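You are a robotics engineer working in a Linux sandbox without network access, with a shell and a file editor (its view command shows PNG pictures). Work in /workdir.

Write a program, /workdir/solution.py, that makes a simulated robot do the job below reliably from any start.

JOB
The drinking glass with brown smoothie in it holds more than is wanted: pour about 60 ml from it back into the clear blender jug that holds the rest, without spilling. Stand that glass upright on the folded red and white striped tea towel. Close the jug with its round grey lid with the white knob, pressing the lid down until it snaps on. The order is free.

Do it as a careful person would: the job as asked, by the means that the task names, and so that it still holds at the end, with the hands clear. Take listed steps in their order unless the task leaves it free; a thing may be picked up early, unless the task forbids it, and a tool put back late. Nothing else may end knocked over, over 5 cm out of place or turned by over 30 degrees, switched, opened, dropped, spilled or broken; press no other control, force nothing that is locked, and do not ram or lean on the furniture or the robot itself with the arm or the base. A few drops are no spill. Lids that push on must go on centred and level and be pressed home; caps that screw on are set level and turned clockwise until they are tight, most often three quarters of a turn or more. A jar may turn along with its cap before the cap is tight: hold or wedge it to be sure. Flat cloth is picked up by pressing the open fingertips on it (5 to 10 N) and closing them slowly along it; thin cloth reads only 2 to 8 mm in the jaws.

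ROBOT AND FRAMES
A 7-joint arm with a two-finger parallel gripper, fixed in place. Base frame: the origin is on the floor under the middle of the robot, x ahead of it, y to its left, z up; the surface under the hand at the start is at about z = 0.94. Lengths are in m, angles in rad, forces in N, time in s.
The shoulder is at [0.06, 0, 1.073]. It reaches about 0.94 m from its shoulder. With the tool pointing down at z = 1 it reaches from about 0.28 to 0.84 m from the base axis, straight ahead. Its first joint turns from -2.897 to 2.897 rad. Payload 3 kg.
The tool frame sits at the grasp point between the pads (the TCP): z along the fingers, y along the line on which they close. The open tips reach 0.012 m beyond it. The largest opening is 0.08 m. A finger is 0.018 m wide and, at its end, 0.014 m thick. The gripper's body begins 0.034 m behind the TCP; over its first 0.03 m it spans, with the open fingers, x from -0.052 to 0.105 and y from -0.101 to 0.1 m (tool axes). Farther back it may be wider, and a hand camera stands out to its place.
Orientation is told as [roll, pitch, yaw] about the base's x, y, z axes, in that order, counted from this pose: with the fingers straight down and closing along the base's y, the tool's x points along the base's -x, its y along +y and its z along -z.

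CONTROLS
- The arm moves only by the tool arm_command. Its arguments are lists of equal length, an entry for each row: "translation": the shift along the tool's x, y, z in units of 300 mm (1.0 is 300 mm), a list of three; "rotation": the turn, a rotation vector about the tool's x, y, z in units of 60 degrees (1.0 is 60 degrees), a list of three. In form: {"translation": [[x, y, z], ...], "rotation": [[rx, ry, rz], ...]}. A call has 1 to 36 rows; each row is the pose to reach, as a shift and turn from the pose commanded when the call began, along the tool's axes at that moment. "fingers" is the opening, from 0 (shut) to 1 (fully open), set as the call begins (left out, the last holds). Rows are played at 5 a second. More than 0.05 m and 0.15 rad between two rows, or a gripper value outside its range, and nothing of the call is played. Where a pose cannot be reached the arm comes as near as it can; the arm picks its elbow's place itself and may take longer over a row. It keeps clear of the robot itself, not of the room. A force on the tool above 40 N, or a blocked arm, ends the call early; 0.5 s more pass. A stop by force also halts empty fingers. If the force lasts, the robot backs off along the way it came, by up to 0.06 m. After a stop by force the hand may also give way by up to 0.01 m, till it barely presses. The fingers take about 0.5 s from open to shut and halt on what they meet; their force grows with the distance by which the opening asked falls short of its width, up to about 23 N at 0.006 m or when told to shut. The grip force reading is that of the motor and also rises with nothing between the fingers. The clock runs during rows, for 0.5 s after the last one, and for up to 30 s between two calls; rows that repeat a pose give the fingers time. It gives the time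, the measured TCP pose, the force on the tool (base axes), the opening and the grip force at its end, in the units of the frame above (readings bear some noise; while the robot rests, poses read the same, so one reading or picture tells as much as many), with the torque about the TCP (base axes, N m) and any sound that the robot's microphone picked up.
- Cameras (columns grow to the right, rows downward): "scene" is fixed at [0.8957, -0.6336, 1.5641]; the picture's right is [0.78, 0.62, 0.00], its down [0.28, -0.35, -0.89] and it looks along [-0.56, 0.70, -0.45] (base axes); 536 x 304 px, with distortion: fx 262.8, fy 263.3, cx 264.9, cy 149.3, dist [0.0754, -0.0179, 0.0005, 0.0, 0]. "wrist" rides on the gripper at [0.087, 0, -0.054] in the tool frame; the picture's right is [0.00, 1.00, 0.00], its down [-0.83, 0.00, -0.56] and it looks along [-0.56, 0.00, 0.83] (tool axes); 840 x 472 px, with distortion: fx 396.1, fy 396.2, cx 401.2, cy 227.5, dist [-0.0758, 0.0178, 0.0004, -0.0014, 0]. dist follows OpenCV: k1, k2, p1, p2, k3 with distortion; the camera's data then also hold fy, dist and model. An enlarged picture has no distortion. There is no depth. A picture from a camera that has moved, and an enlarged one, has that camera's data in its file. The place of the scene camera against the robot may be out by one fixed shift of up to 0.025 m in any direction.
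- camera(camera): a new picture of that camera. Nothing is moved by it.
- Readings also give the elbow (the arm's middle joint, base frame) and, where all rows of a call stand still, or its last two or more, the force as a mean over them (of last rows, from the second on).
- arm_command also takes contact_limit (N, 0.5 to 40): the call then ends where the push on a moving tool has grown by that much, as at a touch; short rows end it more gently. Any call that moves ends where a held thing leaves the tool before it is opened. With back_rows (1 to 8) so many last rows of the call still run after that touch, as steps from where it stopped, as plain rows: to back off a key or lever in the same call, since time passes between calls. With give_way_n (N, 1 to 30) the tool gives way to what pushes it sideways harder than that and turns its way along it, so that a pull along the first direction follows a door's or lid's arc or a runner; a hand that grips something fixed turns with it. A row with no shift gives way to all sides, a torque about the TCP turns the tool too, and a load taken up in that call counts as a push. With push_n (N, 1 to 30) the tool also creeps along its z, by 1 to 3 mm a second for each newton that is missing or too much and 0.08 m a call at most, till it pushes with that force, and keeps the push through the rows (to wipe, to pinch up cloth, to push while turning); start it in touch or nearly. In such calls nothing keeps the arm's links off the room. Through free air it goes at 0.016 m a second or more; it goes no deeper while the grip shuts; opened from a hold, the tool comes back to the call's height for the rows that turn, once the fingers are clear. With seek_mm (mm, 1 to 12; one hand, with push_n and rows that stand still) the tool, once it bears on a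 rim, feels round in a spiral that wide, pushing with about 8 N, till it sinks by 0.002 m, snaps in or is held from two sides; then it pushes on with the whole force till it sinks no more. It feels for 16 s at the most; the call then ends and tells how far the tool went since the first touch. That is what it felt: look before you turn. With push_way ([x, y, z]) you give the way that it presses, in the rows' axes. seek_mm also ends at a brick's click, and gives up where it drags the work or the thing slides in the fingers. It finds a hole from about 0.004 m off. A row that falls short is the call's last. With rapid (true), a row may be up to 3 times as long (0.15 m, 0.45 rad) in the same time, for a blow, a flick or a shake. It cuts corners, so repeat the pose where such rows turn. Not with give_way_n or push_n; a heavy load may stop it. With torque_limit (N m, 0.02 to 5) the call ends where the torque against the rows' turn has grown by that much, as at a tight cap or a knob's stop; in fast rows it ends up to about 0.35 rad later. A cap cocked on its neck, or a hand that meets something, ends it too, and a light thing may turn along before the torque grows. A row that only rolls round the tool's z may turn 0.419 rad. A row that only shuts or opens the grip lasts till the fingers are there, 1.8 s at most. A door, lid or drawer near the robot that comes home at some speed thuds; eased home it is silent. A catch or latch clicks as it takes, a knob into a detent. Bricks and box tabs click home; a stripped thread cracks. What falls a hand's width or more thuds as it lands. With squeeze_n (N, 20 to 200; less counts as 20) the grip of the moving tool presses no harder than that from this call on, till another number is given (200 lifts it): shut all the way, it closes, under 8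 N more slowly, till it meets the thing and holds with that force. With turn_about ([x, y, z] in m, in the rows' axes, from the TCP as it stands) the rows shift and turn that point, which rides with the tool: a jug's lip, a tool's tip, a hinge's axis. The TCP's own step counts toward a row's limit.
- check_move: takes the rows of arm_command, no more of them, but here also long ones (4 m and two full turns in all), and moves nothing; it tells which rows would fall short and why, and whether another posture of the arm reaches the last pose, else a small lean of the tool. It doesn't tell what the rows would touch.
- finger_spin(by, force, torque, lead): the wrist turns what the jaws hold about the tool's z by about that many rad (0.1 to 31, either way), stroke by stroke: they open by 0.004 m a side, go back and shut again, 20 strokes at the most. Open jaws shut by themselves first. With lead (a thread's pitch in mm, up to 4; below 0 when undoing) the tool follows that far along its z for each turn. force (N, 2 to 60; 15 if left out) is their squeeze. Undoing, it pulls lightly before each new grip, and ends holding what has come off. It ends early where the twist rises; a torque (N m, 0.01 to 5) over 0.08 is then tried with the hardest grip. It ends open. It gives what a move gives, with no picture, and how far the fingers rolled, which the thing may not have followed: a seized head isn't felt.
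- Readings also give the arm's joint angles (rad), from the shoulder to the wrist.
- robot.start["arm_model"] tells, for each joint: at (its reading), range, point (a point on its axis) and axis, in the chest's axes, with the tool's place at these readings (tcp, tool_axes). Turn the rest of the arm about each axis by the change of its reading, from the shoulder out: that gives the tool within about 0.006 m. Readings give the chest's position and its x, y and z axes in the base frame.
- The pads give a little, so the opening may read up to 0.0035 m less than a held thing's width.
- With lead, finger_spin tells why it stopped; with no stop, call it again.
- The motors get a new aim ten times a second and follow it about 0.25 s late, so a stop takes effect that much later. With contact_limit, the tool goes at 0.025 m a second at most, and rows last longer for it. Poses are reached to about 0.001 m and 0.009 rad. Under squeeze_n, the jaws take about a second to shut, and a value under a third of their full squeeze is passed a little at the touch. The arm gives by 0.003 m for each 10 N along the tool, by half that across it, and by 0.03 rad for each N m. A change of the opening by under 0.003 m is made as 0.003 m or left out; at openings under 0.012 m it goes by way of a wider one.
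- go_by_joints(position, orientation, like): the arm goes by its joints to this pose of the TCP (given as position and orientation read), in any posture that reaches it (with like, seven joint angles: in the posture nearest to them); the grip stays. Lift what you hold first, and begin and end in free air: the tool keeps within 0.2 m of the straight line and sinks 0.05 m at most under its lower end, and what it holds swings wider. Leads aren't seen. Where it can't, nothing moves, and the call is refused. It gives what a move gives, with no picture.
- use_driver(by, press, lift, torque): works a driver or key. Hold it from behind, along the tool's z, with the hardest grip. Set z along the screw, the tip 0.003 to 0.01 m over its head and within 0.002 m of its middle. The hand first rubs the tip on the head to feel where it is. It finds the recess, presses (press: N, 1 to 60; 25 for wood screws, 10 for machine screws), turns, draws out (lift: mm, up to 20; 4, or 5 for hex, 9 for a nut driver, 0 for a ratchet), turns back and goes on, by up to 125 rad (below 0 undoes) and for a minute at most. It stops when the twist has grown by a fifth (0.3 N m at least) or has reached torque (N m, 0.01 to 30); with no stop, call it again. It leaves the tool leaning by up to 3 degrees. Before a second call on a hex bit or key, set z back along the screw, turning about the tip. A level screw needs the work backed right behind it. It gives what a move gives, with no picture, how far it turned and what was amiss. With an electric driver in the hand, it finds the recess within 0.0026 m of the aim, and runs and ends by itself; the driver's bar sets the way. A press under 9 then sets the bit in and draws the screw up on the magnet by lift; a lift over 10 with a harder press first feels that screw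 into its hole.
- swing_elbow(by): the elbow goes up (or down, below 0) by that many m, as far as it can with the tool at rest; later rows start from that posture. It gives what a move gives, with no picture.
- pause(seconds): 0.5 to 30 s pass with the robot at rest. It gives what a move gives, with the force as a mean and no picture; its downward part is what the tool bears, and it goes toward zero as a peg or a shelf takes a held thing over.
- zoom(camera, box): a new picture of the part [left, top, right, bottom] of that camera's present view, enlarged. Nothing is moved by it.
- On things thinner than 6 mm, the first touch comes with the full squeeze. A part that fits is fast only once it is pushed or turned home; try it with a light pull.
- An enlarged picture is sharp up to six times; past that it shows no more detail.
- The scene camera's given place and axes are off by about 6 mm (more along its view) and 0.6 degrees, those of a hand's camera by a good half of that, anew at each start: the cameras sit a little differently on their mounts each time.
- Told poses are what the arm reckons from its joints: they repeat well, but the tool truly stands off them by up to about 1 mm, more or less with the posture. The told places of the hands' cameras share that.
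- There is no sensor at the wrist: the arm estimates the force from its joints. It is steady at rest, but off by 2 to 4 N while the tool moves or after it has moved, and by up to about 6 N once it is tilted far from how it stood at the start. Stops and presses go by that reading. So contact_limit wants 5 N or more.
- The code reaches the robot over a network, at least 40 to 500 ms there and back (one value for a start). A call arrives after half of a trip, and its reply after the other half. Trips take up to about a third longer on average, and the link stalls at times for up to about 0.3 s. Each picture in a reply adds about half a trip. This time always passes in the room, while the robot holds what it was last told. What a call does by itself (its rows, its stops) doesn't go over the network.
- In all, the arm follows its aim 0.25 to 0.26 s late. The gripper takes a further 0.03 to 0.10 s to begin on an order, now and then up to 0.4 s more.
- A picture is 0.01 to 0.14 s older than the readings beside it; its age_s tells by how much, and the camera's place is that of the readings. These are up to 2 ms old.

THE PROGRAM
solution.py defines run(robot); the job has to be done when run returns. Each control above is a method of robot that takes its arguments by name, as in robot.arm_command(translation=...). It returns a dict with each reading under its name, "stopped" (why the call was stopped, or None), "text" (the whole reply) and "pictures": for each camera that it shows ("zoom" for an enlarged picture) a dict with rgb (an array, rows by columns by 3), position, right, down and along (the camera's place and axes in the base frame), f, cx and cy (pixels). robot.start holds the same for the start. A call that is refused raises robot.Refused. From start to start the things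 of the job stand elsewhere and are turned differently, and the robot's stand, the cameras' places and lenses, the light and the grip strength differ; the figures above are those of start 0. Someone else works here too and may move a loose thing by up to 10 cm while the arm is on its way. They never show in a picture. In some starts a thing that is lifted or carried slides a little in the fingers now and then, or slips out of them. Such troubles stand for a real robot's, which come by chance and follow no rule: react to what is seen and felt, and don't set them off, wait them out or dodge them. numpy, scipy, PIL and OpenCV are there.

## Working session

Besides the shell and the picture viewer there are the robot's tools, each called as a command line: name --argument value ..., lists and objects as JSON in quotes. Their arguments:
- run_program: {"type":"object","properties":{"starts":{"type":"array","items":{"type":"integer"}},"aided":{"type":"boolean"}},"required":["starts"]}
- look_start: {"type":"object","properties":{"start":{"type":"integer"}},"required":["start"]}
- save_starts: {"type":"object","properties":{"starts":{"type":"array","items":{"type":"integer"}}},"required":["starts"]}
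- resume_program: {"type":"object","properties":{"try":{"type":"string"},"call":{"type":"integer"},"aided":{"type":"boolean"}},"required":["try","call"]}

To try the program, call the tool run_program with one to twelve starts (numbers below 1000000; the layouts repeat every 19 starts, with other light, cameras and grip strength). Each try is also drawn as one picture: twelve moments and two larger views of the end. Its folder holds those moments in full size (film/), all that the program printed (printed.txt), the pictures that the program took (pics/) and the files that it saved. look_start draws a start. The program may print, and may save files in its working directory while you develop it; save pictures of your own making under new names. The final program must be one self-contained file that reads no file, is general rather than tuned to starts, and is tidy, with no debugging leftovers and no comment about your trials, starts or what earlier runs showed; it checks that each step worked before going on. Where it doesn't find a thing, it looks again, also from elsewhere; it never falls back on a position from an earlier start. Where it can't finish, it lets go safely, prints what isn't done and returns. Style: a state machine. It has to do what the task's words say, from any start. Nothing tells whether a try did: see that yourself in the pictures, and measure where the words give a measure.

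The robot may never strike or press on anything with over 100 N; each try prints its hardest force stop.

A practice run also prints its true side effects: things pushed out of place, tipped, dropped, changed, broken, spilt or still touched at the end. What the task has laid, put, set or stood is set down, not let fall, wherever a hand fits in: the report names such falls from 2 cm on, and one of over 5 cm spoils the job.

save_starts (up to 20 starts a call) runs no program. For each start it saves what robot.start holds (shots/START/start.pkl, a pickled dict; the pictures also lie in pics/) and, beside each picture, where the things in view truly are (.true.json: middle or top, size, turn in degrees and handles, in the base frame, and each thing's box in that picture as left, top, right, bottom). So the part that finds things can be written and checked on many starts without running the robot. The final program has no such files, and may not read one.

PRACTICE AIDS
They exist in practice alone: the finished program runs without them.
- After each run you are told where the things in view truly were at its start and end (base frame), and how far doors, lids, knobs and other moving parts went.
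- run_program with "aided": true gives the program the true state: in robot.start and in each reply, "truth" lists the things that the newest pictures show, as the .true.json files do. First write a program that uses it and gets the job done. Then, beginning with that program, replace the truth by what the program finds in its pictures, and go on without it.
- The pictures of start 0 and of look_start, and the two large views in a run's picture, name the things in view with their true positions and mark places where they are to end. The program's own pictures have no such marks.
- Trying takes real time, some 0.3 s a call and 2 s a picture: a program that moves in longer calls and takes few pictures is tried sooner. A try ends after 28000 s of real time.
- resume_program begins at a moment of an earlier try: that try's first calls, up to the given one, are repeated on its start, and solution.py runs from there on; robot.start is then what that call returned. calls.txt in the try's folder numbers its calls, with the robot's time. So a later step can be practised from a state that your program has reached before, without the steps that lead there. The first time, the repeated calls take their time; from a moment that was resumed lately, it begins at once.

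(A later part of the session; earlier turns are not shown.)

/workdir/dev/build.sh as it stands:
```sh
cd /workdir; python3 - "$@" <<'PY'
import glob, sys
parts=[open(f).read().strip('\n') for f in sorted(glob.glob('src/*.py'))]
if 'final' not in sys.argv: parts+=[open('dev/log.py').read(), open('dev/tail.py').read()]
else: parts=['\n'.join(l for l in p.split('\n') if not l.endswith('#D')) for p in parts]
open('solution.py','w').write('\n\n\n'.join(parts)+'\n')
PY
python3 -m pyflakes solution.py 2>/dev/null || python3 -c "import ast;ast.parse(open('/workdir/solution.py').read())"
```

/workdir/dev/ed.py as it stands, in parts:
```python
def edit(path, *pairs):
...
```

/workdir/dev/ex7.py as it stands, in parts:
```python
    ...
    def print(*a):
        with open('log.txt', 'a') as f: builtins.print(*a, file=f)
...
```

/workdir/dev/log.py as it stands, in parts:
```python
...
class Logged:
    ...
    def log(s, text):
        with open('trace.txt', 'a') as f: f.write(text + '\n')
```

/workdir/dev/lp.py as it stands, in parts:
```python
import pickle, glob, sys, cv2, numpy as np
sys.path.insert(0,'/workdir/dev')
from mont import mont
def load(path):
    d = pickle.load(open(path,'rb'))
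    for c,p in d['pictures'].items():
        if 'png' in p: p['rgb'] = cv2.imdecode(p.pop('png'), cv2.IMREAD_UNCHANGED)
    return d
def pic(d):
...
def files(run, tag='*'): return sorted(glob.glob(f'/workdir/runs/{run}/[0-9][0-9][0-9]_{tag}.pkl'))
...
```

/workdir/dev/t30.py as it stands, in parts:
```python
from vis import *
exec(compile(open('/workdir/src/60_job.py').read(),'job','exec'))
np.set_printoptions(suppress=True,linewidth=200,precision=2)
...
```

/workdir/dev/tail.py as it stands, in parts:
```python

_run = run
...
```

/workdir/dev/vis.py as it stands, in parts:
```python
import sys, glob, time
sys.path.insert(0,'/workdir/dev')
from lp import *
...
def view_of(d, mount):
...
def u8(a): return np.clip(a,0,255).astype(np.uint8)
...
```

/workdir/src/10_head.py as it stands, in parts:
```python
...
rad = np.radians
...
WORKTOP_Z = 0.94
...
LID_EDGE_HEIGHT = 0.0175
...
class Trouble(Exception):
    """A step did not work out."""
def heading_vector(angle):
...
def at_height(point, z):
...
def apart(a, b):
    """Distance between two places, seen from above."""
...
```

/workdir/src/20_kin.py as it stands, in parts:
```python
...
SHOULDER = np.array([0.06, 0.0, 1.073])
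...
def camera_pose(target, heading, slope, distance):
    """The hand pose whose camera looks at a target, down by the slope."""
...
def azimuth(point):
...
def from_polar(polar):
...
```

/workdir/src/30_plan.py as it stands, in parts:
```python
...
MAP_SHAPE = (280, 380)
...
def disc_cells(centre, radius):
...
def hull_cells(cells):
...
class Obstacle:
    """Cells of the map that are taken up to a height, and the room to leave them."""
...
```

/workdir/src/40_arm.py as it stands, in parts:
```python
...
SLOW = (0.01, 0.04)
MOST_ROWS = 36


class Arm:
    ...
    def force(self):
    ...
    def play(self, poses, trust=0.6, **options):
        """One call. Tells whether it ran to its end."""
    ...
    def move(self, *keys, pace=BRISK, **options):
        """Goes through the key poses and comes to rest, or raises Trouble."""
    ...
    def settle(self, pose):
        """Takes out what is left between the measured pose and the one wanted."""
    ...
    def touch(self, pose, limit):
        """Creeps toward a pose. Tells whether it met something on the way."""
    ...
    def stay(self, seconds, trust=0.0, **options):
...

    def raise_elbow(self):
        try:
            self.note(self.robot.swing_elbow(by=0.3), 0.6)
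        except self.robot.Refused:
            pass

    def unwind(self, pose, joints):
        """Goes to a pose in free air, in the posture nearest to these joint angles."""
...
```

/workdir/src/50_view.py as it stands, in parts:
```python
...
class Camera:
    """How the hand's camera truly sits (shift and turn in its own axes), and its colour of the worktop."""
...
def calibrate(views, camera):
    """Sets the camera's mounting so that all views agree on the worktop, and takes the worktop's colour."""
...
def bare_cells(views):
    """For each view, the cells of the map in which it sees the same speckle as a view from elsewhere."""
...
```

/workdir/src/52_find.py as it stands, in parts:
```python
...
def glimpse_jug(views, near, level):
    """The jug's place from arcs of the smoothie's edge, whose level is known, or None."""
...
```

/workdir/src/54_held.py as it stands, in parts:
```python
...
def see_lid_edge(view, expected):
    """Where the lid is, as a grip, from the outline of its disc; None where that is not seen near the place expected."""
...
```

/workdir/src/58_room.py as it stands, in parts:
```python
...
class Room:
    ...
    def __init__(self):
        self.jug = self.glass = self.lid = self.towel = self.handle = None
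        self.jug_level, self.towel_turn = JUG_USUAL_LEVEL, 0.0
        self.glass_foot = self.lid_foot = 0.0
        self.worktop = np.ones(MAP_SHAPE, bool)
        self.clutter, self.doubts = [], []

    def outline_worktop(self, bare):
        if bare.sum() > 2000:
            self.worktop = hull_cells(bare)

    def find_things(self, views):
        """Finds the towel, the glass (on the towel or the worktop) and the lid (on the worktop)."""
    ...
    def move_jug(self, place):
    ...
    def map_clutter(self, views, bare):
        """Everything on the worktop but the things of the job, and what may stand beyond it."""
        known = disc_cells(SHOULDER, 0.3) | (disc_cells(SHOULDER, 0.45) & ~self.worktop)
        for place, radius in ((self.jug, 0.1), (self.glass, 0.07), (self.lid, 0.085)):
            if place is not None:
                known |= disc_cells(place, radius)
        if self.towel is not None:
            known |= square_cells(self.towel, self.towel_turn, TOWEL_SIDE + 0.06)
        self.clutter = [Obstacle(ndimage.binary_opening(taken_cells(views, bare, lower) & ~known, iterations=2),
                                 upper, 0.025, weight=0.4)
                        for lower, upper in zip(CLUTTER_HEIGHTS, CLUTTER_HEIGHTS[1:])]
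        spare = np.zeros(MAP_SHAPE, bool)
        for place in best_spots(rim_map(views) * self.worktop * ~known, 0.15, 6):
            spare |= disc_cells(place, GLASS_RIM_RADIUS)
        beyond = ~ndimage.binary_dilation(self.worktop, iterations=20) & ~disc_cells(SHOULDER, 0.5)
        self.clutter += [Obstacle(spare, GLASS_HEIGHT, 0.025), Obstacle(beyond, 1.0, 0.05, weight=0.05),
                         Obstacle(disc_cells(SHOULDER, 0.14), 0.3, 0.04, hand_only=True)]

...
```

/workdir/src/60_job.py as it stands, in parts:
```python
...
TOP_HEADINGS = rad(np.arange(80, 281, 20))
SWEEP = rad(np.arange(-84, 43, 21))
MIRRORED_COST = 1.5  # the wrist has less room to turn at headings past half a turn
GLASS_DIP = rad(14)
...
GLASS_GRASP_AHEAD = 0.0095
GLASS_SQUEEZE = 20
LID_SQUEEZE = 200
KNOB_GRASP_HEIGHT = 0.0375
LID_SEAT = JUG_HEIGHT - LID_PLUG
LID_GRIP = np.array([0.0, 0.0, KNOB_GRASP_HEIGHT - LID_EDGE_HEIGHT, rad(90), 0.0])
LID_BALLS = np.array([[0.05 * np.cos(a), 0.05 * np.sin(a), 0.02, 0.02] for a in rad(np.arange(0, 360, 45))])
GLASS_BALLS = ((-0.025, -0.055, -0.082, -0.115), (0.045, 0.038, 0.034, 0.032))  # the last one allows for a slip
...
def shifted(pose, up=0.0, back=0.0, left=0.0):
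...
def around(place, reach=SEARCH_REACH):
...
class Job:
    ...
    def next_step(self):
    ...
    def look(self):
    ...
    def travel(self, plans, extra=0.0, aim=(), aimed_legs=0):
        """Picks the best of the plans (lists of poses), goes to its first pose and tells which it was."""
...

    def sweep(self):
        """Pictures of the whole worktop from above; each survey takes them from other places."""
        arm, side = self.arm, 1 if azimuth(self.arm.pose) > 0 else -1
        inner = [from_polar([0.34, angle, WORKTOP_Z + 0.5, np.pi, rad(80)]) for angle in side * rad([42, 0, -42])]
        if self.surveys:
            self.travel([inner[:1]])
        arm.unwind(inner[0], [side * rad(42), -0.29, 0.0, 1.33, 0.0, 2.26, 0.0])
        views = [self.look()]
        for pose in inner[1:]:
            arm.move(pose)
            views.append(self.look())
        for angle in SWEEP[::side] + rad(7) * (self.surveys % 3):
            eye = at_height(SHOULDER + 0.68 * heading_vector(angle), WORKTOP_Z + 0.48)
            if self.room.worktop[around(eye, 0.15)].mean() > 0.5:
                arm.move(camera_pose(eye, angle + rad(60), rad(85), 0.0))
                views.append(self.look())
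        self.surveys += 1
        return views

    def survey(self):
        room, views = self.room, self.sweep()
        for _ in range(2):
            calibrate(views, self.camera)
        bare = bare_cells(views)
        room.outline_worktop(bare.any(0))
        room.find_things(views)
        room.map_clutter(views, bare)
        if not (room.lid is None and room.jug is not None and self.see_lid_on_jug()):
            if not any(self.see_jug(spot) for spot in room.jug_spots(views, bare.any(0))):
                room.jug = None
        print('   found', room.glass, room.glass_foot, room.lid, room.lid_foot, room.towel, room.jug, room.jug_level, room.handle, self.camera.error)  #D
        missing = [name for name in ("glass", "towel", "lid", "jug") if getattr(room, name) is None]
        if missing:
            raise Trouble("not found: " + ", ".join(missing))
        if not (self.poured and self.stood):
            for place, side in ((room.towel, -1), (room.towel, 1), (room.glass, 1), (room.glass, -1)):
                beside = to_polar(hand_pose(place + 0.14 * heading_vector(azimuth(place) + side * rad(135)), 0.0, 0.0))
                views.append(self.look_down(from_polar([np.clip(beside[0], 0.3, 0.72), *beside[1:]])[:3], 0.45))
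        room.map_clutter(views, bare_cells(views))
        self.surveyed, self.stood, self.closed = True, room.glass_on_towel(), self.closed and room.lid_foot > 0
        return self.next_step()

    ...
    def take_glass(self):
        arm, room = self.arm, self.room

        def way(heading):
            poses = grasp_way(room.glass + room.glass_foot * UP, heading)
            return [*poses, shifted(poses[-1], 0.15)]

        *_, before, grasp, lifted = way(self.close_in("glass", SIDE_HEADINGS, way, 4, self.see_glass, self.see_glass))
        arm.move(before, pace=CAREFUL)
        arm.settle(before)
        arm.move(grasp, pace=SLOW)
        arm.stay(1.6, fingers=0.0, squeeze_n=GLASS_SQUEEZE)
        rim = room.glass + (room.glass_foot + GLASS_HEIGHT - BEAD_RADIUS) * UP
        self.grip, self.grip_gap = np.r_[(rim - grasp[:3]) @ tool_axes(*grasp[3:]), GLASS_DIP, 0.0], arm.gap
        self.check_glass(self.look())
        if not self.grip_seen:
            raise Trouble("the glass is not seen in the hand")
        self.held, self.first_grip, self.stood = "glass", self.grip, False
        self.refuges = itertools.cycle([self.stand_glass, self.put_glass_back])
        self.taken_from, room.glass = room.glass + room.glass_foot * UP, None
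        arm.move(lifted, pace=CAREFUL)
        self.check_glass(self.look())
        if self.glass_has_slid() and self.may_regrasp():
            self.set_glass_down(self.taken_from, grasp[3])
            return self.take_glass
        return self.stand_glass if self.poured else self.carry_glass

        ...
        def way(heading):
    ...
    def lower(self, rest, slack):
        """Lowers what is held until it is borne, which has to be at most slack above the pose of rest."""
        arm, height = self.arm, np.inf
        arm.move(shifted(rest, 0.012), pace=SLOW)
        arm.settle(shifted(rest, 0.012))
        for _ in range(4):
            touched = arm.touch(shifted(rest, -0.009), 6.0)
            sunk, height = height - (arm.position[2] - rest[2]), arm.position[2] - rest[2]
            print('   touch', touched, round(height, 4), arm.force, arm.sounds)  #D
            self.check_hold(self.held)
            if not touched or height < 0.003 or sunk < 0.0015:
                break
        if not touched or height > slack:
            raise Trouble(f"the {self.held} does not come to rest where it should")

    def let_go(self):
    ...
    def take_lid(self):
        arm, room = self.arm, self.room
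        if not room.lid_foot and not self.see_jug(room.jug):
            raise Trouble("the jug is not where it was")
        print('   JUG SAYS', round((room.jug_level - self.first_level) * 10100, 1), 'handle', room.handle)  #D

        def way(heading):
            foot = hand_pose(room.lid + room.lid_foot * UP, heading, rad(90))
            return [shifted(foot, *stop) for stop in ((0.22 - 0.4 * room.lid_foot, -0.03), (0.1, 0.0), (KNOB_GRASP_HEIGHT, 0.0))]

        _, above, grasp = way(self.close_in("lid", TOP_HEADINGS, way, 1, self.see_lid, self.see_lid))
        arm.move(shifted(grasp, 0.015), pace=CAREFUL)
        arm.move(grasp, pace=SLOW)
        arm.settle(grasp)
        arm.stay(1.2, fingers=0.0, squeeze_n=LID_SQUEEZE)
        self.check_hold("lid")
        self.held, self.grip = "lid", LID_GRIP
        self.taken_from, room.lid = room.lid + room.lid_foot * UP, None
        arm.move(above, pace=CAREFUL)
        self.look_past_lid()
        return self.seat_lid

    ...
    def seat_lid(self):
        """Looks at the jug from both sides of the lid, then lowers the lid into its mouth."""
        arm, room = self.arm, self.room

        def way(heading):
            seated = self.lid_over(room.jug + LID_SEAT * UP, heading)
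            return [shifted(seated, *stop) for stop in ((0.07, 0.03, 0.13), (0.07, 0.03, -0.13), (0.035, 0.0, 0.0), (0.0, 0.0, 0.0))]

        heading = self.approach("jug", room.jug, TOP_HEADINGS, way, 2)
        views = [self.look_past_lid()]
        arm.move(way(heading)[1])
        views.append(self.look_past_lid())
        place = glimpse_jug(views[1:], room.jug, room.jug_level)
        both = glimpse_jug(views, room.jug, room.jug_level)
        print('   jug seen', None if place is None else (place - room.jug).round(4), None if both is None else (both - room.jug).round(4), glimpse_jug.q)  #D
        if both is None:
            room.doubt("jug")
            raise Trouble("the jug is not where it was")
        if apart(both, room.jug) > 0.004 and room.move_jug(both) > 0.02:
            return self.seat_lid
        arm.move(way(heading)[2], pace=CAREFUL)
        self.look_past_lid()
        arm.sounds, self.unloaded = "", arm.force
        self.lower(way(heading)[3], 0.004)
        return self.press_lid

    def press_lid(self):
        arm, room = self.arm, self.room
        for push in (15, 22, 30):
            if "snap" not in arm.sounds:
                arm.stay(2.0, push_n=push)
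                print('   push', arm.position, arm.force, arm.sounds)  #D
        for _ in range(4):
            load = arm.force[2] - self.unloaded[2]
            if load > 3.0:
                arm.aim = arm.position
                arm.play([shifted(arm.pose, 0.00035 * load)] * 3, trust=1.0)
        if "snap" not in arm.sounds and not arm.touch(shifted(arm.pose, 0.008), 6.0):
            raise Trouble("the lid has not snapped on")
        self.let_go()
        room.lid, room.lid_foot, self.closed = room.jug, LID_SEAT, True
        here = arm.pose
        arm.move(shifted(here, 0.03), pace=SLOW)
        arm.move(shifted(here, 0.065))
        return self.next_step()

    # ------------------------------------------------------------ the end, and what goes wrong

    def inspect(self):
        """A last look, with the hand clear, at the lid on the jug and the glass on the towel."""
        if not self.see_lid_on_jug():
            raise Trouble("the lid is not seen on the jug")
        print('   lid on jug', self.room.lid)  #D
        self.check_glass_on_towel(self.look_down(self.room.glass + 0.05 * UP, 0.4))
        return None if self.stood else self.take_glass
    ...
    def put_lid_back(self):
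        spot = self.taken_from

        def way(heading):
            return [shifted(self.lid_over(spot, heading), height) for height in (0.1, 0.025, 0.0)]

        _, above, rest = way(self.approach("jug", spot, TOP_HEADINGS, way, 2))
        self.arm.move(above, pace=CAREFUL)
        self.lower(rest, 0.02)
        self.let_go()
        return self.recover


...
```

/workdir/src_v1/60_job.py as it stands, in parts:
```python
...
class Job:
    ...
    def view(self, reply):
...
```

```bash
cd /workdir && cat dev/ed.py && cat > /tmp/e1.py <<'E'
import sys; sys.path.insert(0,'/workdir/dev')
from ed import edit
edit('src/60_job.py',
("SWEEP = rad(np.arange(-84, 43, 21))\n", "INNER_SWEEP = rad(np.arange(-84, 85, 42))\nOUTER_SWEEP = rad(np.arange(-84, 85, 21))\n"),
("GLASS_SQUEEZE = 20\nLID_SQUEEZE = 200\nKNOB_GRASP_HEIGHT = 0.0375\n", "SQUEEZE = 20\nKNOB_GRASP_HEIGHT = 0.0365\nKNOB_LOOSE = 0.55\n"),
("LID_GRIP = np.array([0.0, 0.0, KNOB_GRASP_HEIGHT - LID_EDGE_HEIGHT, rad(90), 0.0])", "LID_GRIP = np.array([0.0, 0.0, KNOB_GRASP_HEIGHT - LID_EDGE_HEIGHT, rad(90), 0.0])\nLID_PUSHES = (15, 22, 30)"),
(("    def sweep(self):", "        room.find_things(views)"),
'''    def take_in(self, views):
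        """Calibrates the camera on these views and outlines the worktop. Gives its bare cells for each view."""
        for _ in range(2):
            calibrate(views, self.camera)
        bare = bare_cells(views)
        self.room.outline_worktop(bare.any(0))
        return bare

    def sweep(self):
        """Pictures from above: from near the base, then from farther out where there is worktop all round the hand."""
        arm, side, views = self.arm, 1 if azimuth(self.arm.pose) > 0 else -1, []
        inner = [from_polar([0.34, angle, WORKTOP_Z + 0.5, np.pi, rad(80)]) for angle in INNER_SWEEP[::-side]]
        if self.surveys:
            self.travel([inner[1:2]])
        for pose in inner:
            arm.unwind(pose, [azimuth(pose), -0.29, 0.0, 1.33, 0.0, 2.26, 0.0])
            views.append(self.look())
        self.take_in(views)
        for angle in OUTER_SWEEP[::side] + rad(7) * (self.surveys % 3):
            eyes = [at_height(SHOULDER + reach * heading_vector(angle), WORKTOP_Z + 0.48) for reach in (0.68, 0.6)]
            eye = next((eye for eye in eyes if self.room.worktop[around(eye)].all()), None)
            if eye is not None:
                self.travel([[camera_pose(eye, angle + rad(turn), rad(85), 0.0)] for turn in (60, 120)], [0.0, 5.0])
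                views.append(self.look())
        self.surveys += 1
        return views

    def survey(self):
        room, views = self.room, self.sweep()
        bare = self.take_in(views)
'''),
("        arm.stay(1.6, fingers=0.0, squeeze_n=GLASS_SQUEEZE)\n", "        arm.grip()\n"),
("        arm.stay(1.2, fingers=0.0, squeeze_n=LID_SQUEEZE)\n", "        arm.grip()\n"),
("SQUEEZE = 20\n", ""),
('''            return [shifted(seated, *stop) for stop in ((0.07, 0.03, 0.13), (0.07, 0.03, -0.13), (0.035, 0.0, 0.0), (0.0, 0.0, 0.0))]
''','''            looks = [shifted(seated - [0, 0, 0, side * rad(35), 0], 0.06, 0.03, side * 0.13) for side in (1, -1)]
            return [*looks, shifted(seated, 0.035), seated]
'''),
('''        place = glimpse_jug(views[1:], room.jug, room.jug_level)
        both = glimpse_jug(views, room.jug, room.jug_level)
        print('   jug seen', None if place is None else (place - room.jug).round(4), None if both is None else (both - room.jug).round(4), glimpse_jug.q)  #D
        if both is None:
''','''        place = glimpse_jug(views, room.jug, room.jug_level)
        print('   jug seen', None if place is None else (place - room.jug).round(4), glimpse_jug.q)  #D
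        if place is None:
'''),
("if apart(both, room.jug) > 0.004 and room.move_jug(both) > 0.02:", "if apart(place, room.jug) > 0.004 and room.move_jug(place) > 0.02:"),
('''        arm.sounds, self.unloaded = "", arm.force
        self.lower(way(heading)[3], 0.004)
''','''        self.lower(way(heading)[3], 0.004)
'''),
('''        arm.settle(shifted(rest, 0.012))
''','''        arm.settle(shifted(rest, 0.012))
        arm.sounds, self.unloaded = "", arm.force
'''),
(("    def press_lid(self):", "    # ------------------------------------------------------------ the end"),
'''    def bear_down(self, pushes):
        """Loosens the grip and presses the fingertips on the lid, which also frees pads wedged under the knob's brim."""
        arm = self.arm
        arm.stay(0.6, fingers=KNOB_LOOSE)
        for push in pushes:
            arm.stay(2.0, push_n=push)
            print('   push', arm.position, arm.force, arm.sounds)  #D
            if arm.sounds.rfind("snap") > arm.sounds.rfind("pop"):
                break
        for _ in range(4):
            load = arm.force[2] - self.unloaded[2]
            if load > 3.0:
                arm.aim = arm.position
                arm.play([shifted(arm.pose, 0.001 + 0.00035 * load)] * 3, trust=1.0)

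    def leave_lid(self):
        """Opens the hand, anew if the lid has followed a finger, and lifts it clear."""
        arm = self.arm
        for tries_left in (3, 2, 1, 0):
            self.let_go()
            left_behind = see_lid_edge(self.look(), self.grip)
            print('   left behind', None if left_behind is None else (left_behind[:3] * 1000).round(1), see_lid_edge.q)  #D
            if not tries_left or (left_behind is not None and abs(left_behind[1]) < 0.012):
                break
            arm.grip()
            self.bear_down(LID_PUSHES[1:])
        arm.move(shifted(arm.pose, 0.03), pace=SLOW)
        arm.move(shifted(arm.pose, 0.035))

    def press_lid(self):
        """Presses until the lid is heard to snap on; failing that, a light pull tells whether it is fast."""
        arm, room = self.arm, self.room
        self.bear_down(LID_PUSHES)
        if "snap" not in arm.sounds:
            arm.grip()
            if not arm.touch(shifted(arm.pose, 0.008), 6.0):
                raise Trouble("the lid has not snapped on")
            self.bear_down(LID_PUSHES[1:])
        room.lid, room.lid_foot = room.jug, LID_SEAT
        self.leave_lid()
        self.closed = arm.sounds.rfind("snap") >= arm.sounds.rfind("pop")
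        return self.next_step()

'''),
('''        self.lower(rest, 0.02)
        self.let_go()
''','''        self.lower(rest, 0.02)
        self.bear_down(LID_PUSHES[:1])
        self.leave_lid()
'''))
edit('src/40_arm.py',
("MOST_ROWS = 36\n","MOST_ROWS = 36\nSQUEEZE = 20\n"),
("    def raise_elbow(self):","    def grip(self):\n        self.stay(1.6, fingers=0.0, squeeze_n=SQUEEZE)\n\n    def raise_elbow(self):"))
edit('src/58_room.py',
('''        self.worktop = np.ones(MAP_SHAPE, bool)
''','''        self.worktop = disc_cells(SHOULDER, 0.6)
'''),
('''        if bare.sum() > 2000:
            self.worktop = hull_cells(bare)
''','''        """The outline of the largest stretch of bare worktop."""
        if bare.sum() > 2000:
            stretches = ndimage.label(ndimage.binary_dilation(bare, iterations=12))[0]
            self.worktop = hull_cells(bare & (stretches == np.bincount(stretches[bare]).argmax()))
'''),
("beyond = ~ndimage.binary_dilation(self.worktop, iterations=20) & ~disc_cells(SHOULDER, 0.5)","beyond = ~self.worktop & ~disc_cells(SHOULDER, 0.55)"),
("Obstacle(beyond, 1.0, 0.05, weight=0.05)","Obstacle(beyond, 1.0, 0.04, weight=0.3)"))
E
python3 /tmp/e1.py && grep -n -A3 'bare = self.take_in' src/60_job.py && sed -n '/def bear_down/,/def inspect/p' src/60_job.py | tail -12
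```

```text
def edit(path, *pairs):
    s=open('/workdir/'+path).read()
    for a,b in pairs:
        if isinstance(a, tuple):
            assert s.count(a[0])==1, (path, s.count(a[0]), a[0])
            i=s.index(a[0]); j=s.index(a[1], i+1); s=s[:i]+b+s[j:]
        else:
            assert s.count(a)==1, (path, s.count(a), a)
            s=s.replace(a,b)
    open('/workdir/'+path,'w').write(s)
200:        bare = self.take_in(views)
201-        room.find_things(views)
202-        room.map_clutter(views, bare)
203-        if not (room.lid is None and room.jug is not None and self.see_lid_on_jug()):
            arm.grip()
            if not arm.touch(shifted(arm.pose, 0.008), 6.0):
                raise Trouble("the lid has not snapped on")
            self.bear_down(LID_PUSHES[1:])
        room.lid, room.lid_foot = room.jug, LID_SEAT
        self.leave_lid()
        self.closed = arm.sounds.rfind("snap") >= arm.sounds.rfind("pop")
        return self.next_step()

    # ------------------------------------------------------------ the end, and what goes wrong

    def inspect(self):
```

```bash
cd /workdir && sh dev/build.sh && cat > dev/lg.sh <<'E'
# short log: sh dev/lg.sh RUNNUMBER [starts...]
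n=$1; shift
[ $# -eq 0 ] && set -- $(ls -d /workdir/runs/${n}_start* | sed 's/.*start//' | sort -n)
for s in "$@"; do f=/workdir/runs/${n}_start$s/log.txt; echo "== $s (layout $((s%19)))"; grep -E '^(   POUR|   JUG|   left behind|Poured|[a-z_]+:|   push|Trace|  File)' $f | sed -e 's/ handle.*//' -e 's/extra lag [-0-9.]* //' -e 's/^ *//' -e 's/push \[[^]]*\]/push/' | cut -c1-130 | uniq -c | sed 's/^ *1 //' | head -${LINES_MAX:-14} | tr '\n' '|' ; echo; grep -E '^[a-z_]+ [0-9]' $f | cut -d' ' -f1 | head -40 | tr '\n' ' ' | sed -e 's/survey take_glass carry_glass check_amount pour check_amount/START/' -e 's/stand_glass take_lid seat_lid press_lid inspect/END/'; echo; done
E
```

```text
(no output)
```

run_program --starts '[46,47,53,41]'

```text
start 46: the program ran to its end; ended at 517 s after 262 calls; force stops 0; side effects: none; picture: runs/025_start46/film.png
truly, at the start (base frame, m): patterned glass middle [0.721, -0.183, 0.997], turned -101.0 degrees; blender jug middle [0.596, 0.351, 1.063], turned 69.0 degrees; folded tea towel middle [0.515, 0.042, 0.948], turned 126.0 degrees
truly, at the end (base frame, m): patterned glass middle [0.512, 0.042, 1.013], turned 69.0 degrees; blender jug middle [0.596, 0.351, 1.063], turned 69.0 degrees; folded tea towel middle [0.515, 0.042, 0.948], turned 126.0 degrees; banana middle [0.849, 0.274, 1.037], turned -90.0 degrees; banana middle [0.804, 0.289, 1.026], turned -90.0 degrees; banana crown middle [0.872, 0.365, 1.032], turned -90.0 degrees; banana middle [0.886, 0.273, 1.007], turned -90.0 degrees; banana middle [0.775, 0.34, 1.024], turned -90.0 degrees; blender lid middle [0.604, 0.373, 1.199], turned 73.0 degrees; banana middle [0.943, 0.315, 1.006], turned -90.0 degrees; banana middle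 [0.827, 0.272, 0.98], turned -90.0 degrees; banana middle [0.786, 0.297, 0.981], turned -90.0 degrees; banana middle [0.868, 0.292, 0.975], turned -90.0 degrees; banana middle [0.925, 0.329, 0.975], turned -90.0 degrees; banana middle [0.777, 0.37, 0.979], turned -90.0 degrees; banana middle [0.797, 0.425, 0.98], turned -90.0 degrees
truly, parts that move: drive coupling turns from 0 (shut) to 360 (open) degrees: 0 at the start, 0 to 0 on the way, 0 at the end; blender speed dial turns from 0 (shut) to 135 (open) degrees: 0 at the start, 0 to 0 on the way, 0 at the end; pulse button slides from 0 (shut) to 4 (open) mm: -0 at the start, -0 to -0 on the way, -0 at the end

start 47: the program ran to its end; ended at 309 s after 137 calls; force stops 0; side effects: none; picture: runs/025_start47/film.png
truly, at the start (base frame, m): patterned glass middle [0.421, -0.563, 0.997], turned 20.0 degrees; blender jug middle [0.675, -0.154, 1.063], turned -42.0 degrees; folded tea towel middle [0.272, -0.148, 0.948], turned 53.0 degrees
truly, at the end (base frame, m): patterned glass middle [0.275, -0.151, 1.013], turned 114.0 degrees; blender jug middle [0.675, -0.154, 1.063], turned -42.0 degrees; folded tea towel middle [0.272, -0.148, 0.948], turned 53.0 degrees; blender lid middle [0.692, -0.169, 1.199], turned 26.0 degrees
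truly, parts that move: kitchen light dimmer knob turns from 0 (shut) to 270 (open) degrees: 270 at the start, 270 to 270 on the way, 270 at the end; drive coupling turns from 0 (shut) to 360 (open) degrees: 0 at the start, 0 to 0 on the way, 0 at the end; blender speed dial turns from 0 (shut) to 135 (open) degrees: 0 at the start, 0 to 0 on the way, 0 at the end; pulse button slides from 0 (shut) to 4 (open) mm: -0 at the start, -0 to -0 on the way, -0 at the end

start 53: the program ran to its end; ended at 927 s after 444 calls; force stops 0; side effects: none; picture: runs/025_start53/film.png
truly, at the start (base frame, m): patterned glass middle [0.807, 0.081, 0.997], turned 114.0 degrees; blender jug middle [0.615, 0.381, 1.063], turned -101.0 degrees; folded tea towel middle [0.38, 0.096, 0.948], turned 58.0 degrees
truly, at the end (base frame, m): patterned glass middle [0.378, 0.097, 1.013], turned 175.0 degrees; blender jug middle [0.615, 0.381, 1.063], turned -101.0 degrees; folded tea towel middle [0.38, 0.096, 0.948], turned 58.0 degrees; blender lid middle [0.611, 0.358, 1.199], turned 43.0 degrees
truly, parts that move: drive coupling turns from 0 (shut) to 360 (open) degrees: 0 at the start, 0 to 0 on the way, 0 at the end; blender speed dial turns from 0 (shut) to 135 (open) degrees: 0 at the start, 0 to 0 on the way, 0 at the end; pulse button slides from 0 (shut) to 4 (open) mm: -0 at the start, -0 to -0 on the way, -0 at the end

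start 41: the program ran to its end; ended at 290 s after 128 calls; force stops 0; side effects: none; picture: runs/025_start41/film.png
truly, at the start (base frame, m): patterned glass middle [0.863, -0.095, 0.997], turned -165.0 degrees; blender jug middle [0.625, 0.287, 1.063], turned -92.0 degrees; folded tea towel middle [0.677, -0.016, 0.948], turned -80.0 degrees
truly, at the end (base frame, m): patterned glass middle [0.68, -0.016, 1.013], turned -134.0 degrees; blender jug middle [0.625, 0.287, 1.063], turned -92.0 degrees; folded tea towel middle [0.677, -0.016, 0.948], turned -80.0 degrees; blender lid middle [0.624, 0.264, 1.199], turned 55.0 degrees
truly, parts that move: drive coupling turns from 0 (shut) to 360 (open) degrees: 0 at the start, 0 to 0 on the way, 0 at the end; blender speed dial turns from 0 (shut) to 135 (open) degrees: 0 at the start, 0 to 0 on the way, 0 at the end; pulse button slides from 0 (shut) to 4 (open) mm: -0 at the start, -0 to -0 on the way, -0 at the end
```

```bash
cd /workdir && sh dev/lg.sh 025
```

```text
== 41 (layout 3)
POUR from 95.4 aim 36.7 reached 77.33 expected 34.8 left 35.6 poured 59.6|JUG SAYS 59.5|push [-1.4  -1.06 13.55] snap|left behind [ 0.2  3.1 17.7] 0.78|Poured about 59 ml. The job is done.|
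START END 
== 46 (layout 8)
POUR from 86.1 aim 27.7 reached 78.96 expected 28.6 left 28.6 poured 57.6|JUG SAYS 55.9|push [ 1.06  2.36 13.35] |push [ 1.8   2.96 20.77] snap|left behind [-1.9  0.4 18.5] 0.78|inspect: the lid is not seen on the jug|      3 survey: not found: lid, jug|      5 survey: no clear way was found|Poured about 58 ml. The job is done.|
START END recover survey recover survey recover survey recover survey recover survey recover survey recover survey recover survey recover 
== 47 (layout 9)
POUR from 93.5 aim 35.5 reached 71.18 expected 70.1 left 67.5 poured 26.4|POUR from 67.3 aim 35.5 reached 77.25 expected 33.9 left 36.1 poured 57.9|JUG SAYS 81.9|push [-0.25  0.   13.62] |push [ 0.46 -0.42 20.77] snap|left behind [-0.5 -0.5 18.2] 0.76|Poured about 58 ml. The job is done.|
START pour check_amount END 
== 53 (layout 15)
POUR from 102.7 aim 44.2 reached 75.83 expected 42.3 left 43.9 poured 58.7|JUG SAYS 59.7|push [ 0.13 -1.9  14.21] |push [ 1.33 -0.91 20.98] snap|left behind [ 0.7 -0.2 18.3] 0.77|inspect: the lid is not seen on the jug|survey: no clear way was found|      2 inspect: the lid is not seen on the jug|survey: no clear way was found|survey: not found: lid, jug|      2 survey: no clear way was found|survey: not found: lid, jug|Poured about 59 ml. The job is done.|
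START END recover survey recover survey inspect recover survey inspect recover survey recover survey recover survey recover survey recover survey recover 
```

```bash
cd /workdir && grep -A22 '^inspect' runs/025_start46/log.txt | cut -c1-170; grep -n -E 'route' runs/025_start46/log.txt | tail -8; ls runs/025_start46/*inspect* runs/025_start53/*inspect*; sed -n '/^take_glass/,/^take_lid/p' runs/025_start47/log.txt | cut -c1-170; grep 'jug (' runs/025_start47/log.txt
```

```text
inspect 255.2
   route 344 4 0.88 287.0
inspect: the lid is not seen on the jug
recover 263.1
survey 266.1
   route 0 0 0.57 180.0
   route 4 4 35.65 62.0
   route 0 0 0.23 62.0
   route 0 0 0.29 62.0
   route 0 0 0.62 62.0
   route 0 0 0.61 63.0
   route 61 1 0.32 84.0
   found [0.5129 0.0433 0.94  ] 0.017 None 0.0 [0.513  0.0423 0.94  ] None 0.14370262088109675 4.328416544945937 [ 0.0029  0.0024  0.0039 -0.0023  0.0026  0.0006]
survey: not found: lid, jug
recover 327.8
survey 331.9
   route 0 0 1.42 180.0
   route 4 4 1.13 62.0
   route 0 0 0.25 62.0
   route 0 0 0.4 62.0
   route 0 0 0.82 62.0
   route 0 0 0.8 63.0
   route 0 0 0.06 63.0
   found [0.5118 0.0436 0.94  ] 0.017 None 0.0 [0.5115 0.043  0.94  ] None 0.14370262088109675 4.328416544945937 [ 0.0026  0.0016  0.0032 -0.0034  0.0031  0.0006]
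survey: not found: lid, jug
116:   route None None inf None
117:   route None None inf None
121:   route None None inf None
122:   route None None inf None
126:   route None None inf None
127:   route None None inf None
131:   route None None inf None
132:   route None None inf None
runs/025_start46/040_inspect.pkl
runs/025_start53/040_inspect.pkl
runs/025_start53/065_inspect.pkl
runs/025_start53/079_inspect.pkl
take_glass 93.8
   route 30 0 0.7 51.0
   glass [ 0.4211 -0.5641  0.94  ] 0.0004
   glass [ 0.4236 -0.5651  0.94  ] 0.0027
   grip [54.   1.3 -4.5] [14.4  0. ] 0.0744 True tilt 0.4 V 94.2 (0.8, 0.8, 0.7, 14.4)
   grip [53.6  1.  -4.5] [14.7 -0.1] 0.0744 True tilt 0.7 V 93.1 (0.64, 0.64, 0.75, 14.8)
carry_glass 124.4
   route 57 2 0.86 86.0
   grip [53.8  0.7 -2.9] [12.5 -0.1] 0.0741 True tilt 2.3 V 94.0 (0.69, 0.69, 0.65, 12.6)
check_amount 134.3
pour 134.3
   grip [53.6  0.2 -2.9] [12.8 -0. ] 0.0741 True tilt 44.7 V 92.9 (0.74, 0.74, 0.77, 12.9)
   jug seen [-0.0009 -0.0001  0.    ] (0.53, 0.55)
   grip [53.3  0.3 -2.7] [12.9 -0.1] 0.0741 True tilt 60.7 V None (0.7, 0.7)
   grip [54.3  0.7 -6.2] [18.8 -0. ] 0.0738 True tilt 71.2 V None (0.73, 0.19)
   grip [54.5  0.7 -6.7] [18.4  0.1] 0.0738 True tilt 12.4 V 67.5 (0.72, 0.72, 0.81, 19.0)
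   grip [54.6  0.5 -7. ] [18.6 -0. ] 0.0738 True tilt 0.3 V 67.1 (0.73, 0.73, 0.71, 19.0)
   POUR from 93.5 aim 35.5 reached 71.18 expected 70.1 left 67.5 extra lag -0.3 poured 26.4
check_amount 165.1
pour 165.1
   grip [54.5  0.5 -6.5] [18.3 -0.1] 0.0738 True tilt 45.3 V 66.6 (0.76, 0.76, 0.96, 19.1)
   jug seen [0.0016 0.0013 0.    ] (0.61, 0.57)
   grip [53.9  0.7 -6.7] [19.2 -0. ] 0.0738 True tilt 63.9 V None (0.77, 0.77)
   grip [54.2  0.1 -6.7] [18.9 -0. ] 0.0738 True tilt 77.2 V None (0.74, 0.74)
   grip [55.8  0.7 -8.5] [21.5 -0. ] 0.0735 True tilt 9.4 V 36.1 (0.74, 0.32, 0.82, 22.0)
   grip [55.9  0.8 -8.6] [21.4 -0.1] 0.0735 True tilt 0.4 V 36.4 (0.71, 0.71, 0.69, 22.2)
   POUR from 67.3 aim 35.5 reached 77.25 expected 33.9 left 36.1 extra lag 0.16 poured 57.9
check_amount 195.5
stand_glass 195.5
   route 72 2 0.87 132.0
   grip [58.5  0.3 -4.8] [17.7 -0.3] 0.0732 True tilt 18.1 V 35.3 (0.73, 0.73, 0.83, 17.6)
   towel [0.0015 0.0075 0.    ] (0.89, np.float64(0.009))
   grip [58.7  0.3 -4.9] [17.4 -0.1] 0.0732 True tilt 0.4 V 35.9 (0.75, 0.75, 0.77, 17.5)
   towel [-0.003  0.001  0.   ] (0.5, np.float64(0.006))
   grip [58.6  0.5 -4.9] [17.3 -0.2] 0.0732 True tilt 0.3 V 35.9 (0.77, 0.77, 0.59, 17.5)
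   touch True -0.0002 [3.8 0.5 3.1] 
   glass [ 0.2754 -0.1508  0.94  ] 0.0007
   towel [-0.004 -0.002  0.   ] (0.73, np.float64(0.003))
take_lid 227.9
   jug (array([ 0.6932, -0.1688,  0.94  ]), np.float64(0.13964273834903893))
   jug (array([ 0.6926, -0.1695,  0.94  ]), np.float64(0.1477512527290002))
```

```bash
cd /workdir && cat > dev/t34.py <<'E'
from vis import *
ims=[]
for run,i in (('025_start46',40),('025_start53',40),('025_start47',None),('025_start47',-1)):
    if i is None: f=[f for f in files(run,'survey')][-5]
    elif i==-1: f=files(run,'take_lid')[0]
    else: f=glob.glob(f'/workdir/runs/{run}/{i:03d}_*')[0]
    v=view_of(load(f),Camera()); ims.append(u8(v.rgb)); print(f,v.position)
cv2.imwrite('/workdir/pics/a.png',np.vstack([np.hstack(ims[:2]),np.hstack(ims[2:])])[...,::-1])
E
cd dev; python3 t34.py; sed -n '105,120p' ../runs/025_start46/log.txt | cut -c1-150; tail -12 ../runs/025_start46/trace.txt | cut -c1-250
```

```text
/workdir/runs/025_start46/040_inspect.pkl [0.6032 0.3758 1.4346]
/workdir/runs/025_start53/040_inspect.pkl [0.6114 0.3562 1.4346]
/workdir/runs/025_start47/011_survey.pkl [ 0.6901 -0.1759  1.3899]
/workdir/runs/025_start47/035_take_lid.pkl [ 0.6935 -0.1655  1.3885]
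   route 15 0 5.44 41.0
   jug None
   found [0.5119 0.0439 0.94  ] 0.017 None 0.0 [0.512 0.044 0.94 ] None 0.14370262088109675 4.328416544945937 [ 0.0028  0.0016  0.0035 -0.0035  0.0026
survey: not found: lid, jug
recover 487.0
survey 493.8
   route None None inf None
   route None None inf None
survey: no clear way was found
recover 496.0
survey 498.6
   route None None inf None
   route None None inf None
survey: no clear way was found
recover 500.7
survey 503.3
swing_elbow n=0 {'by': 0.3} t=504.4 p=[0.8374, 0.2442, 1.2752] F=[-1.7, -1.0, -0.7] gap=0.0796 q=[-0.159, 0.552, 0.531, 1.204, 0.757, 0.754, 1.902]   | out of reach, approached as far as the arm can: row 1
swing_elbow n=0 {'by': 0.3} t=505.4 p=[0.8374, 0.2442, 1.2752] F=[-1.6, -0.9, -0.7] gap=0.0796 q=[-0.159, 0.552, 0.531, 1.204, 0.757, 0.754, 1.902]   | out of reach, approached as far as the arm can: row 1
arm_command n=2 {} t=506.4 p=[0.8374, 0.2442, 1.2752] F=[-1.7, -1.0, -0.7] gap=0.0796 q=[-0.159, 0.552, 0.531, 1.204, 0.757, 0.754, 1.902]  
arm_command n=5 {'fingers': 1.0} t=508.0 p=[0.8374, 0.2442, 1.2752] F=[-1.8, -0.9, -0.7] gap=0.0796 q=[-0.159, 0.552, 0.531, 1.204, 0.757, 0.754, 1.902]  
swing_elbow n=0 {'by': 0.3} t=509.0 p=[0.8374, 0.2442, 1.2752] F=[-1.7, -1.0, -0.8] gap=0.0796 q=[-0.159, 0.552, 0.531, 1.204, 0.757, 0.754, 1.902]   | out of reach, approached as far as the arm can: row 1
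swing_elbow n=0 {'by': 0.3} t=510.0 p=[0.8374, 0.2442, 1.2752] F=[-1.7, -0.9, -0.8] gap=0.0796 q=[-0.159, 0.552, 0.531, 1.204, 0.757, 0.754, 1.902]   | out of reach, approached as far as the arm can: row 1
arm_command n=2 {} t=511.0 p=[0.8374, 0.2442, 1.2752] F=[-1.7, -0.9, -0.8] gap=0.0796 q=[-0.159, 0.552, 0.531, 1.204, 0.757, 0.754, 1.902]  
arm_command n=5 {'fingers': 1.0} t=512.6 p=[0.8374, 0.2442, 1.2752] F=[-1.7, -1.0, -0.8] gap=0.0796 q=[-0.159, 0.552, 0.531, 1.204, 0.757, 0.754, 1.902]  
swing_elbow n=0 {'by': 0.3} t=513.6 p=[0.8374, 0.2442, 1.2752] F=[-1.7, -1.0, -0.8] gap=0.0796 q=[-0.159, 0.552, 0.531, 1.204, 0.757, 0.754, 1.902]   | out of reach, approached as far as the arm can: row 1
swing_elbow n=0 {'by': 0.3} t=514.7 p=[0.8374, 0.2442, 1.2752] F=[-1.7, -0.9, -0.8] gap=0.0796 q=[-0.159, 0.552, 0.531, 1.204, 0.757, 0.754, 1.902]   | out of reach, approached as far as the arm can: row 1
arm_command n=2 {} t=515.7 p=[0.8374, 0.2442, 1.2752] F=[-1.7, -0.9, -0.8] gap=0.0796 q=[-0.159, 0.552, 0.531, 1.204, 0.757, 0.754, 1.902]  
arm_command n=5 {'fingers': 1.0} t=517.3 p=[0.8374, 0.2442, 1.2752] F=[-1.6, -0.9, -0.8] gap=0.0796 q=[-0.159, 0.552, 0.531, 1.204, 0.757, 0.754, 1.902]  
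```

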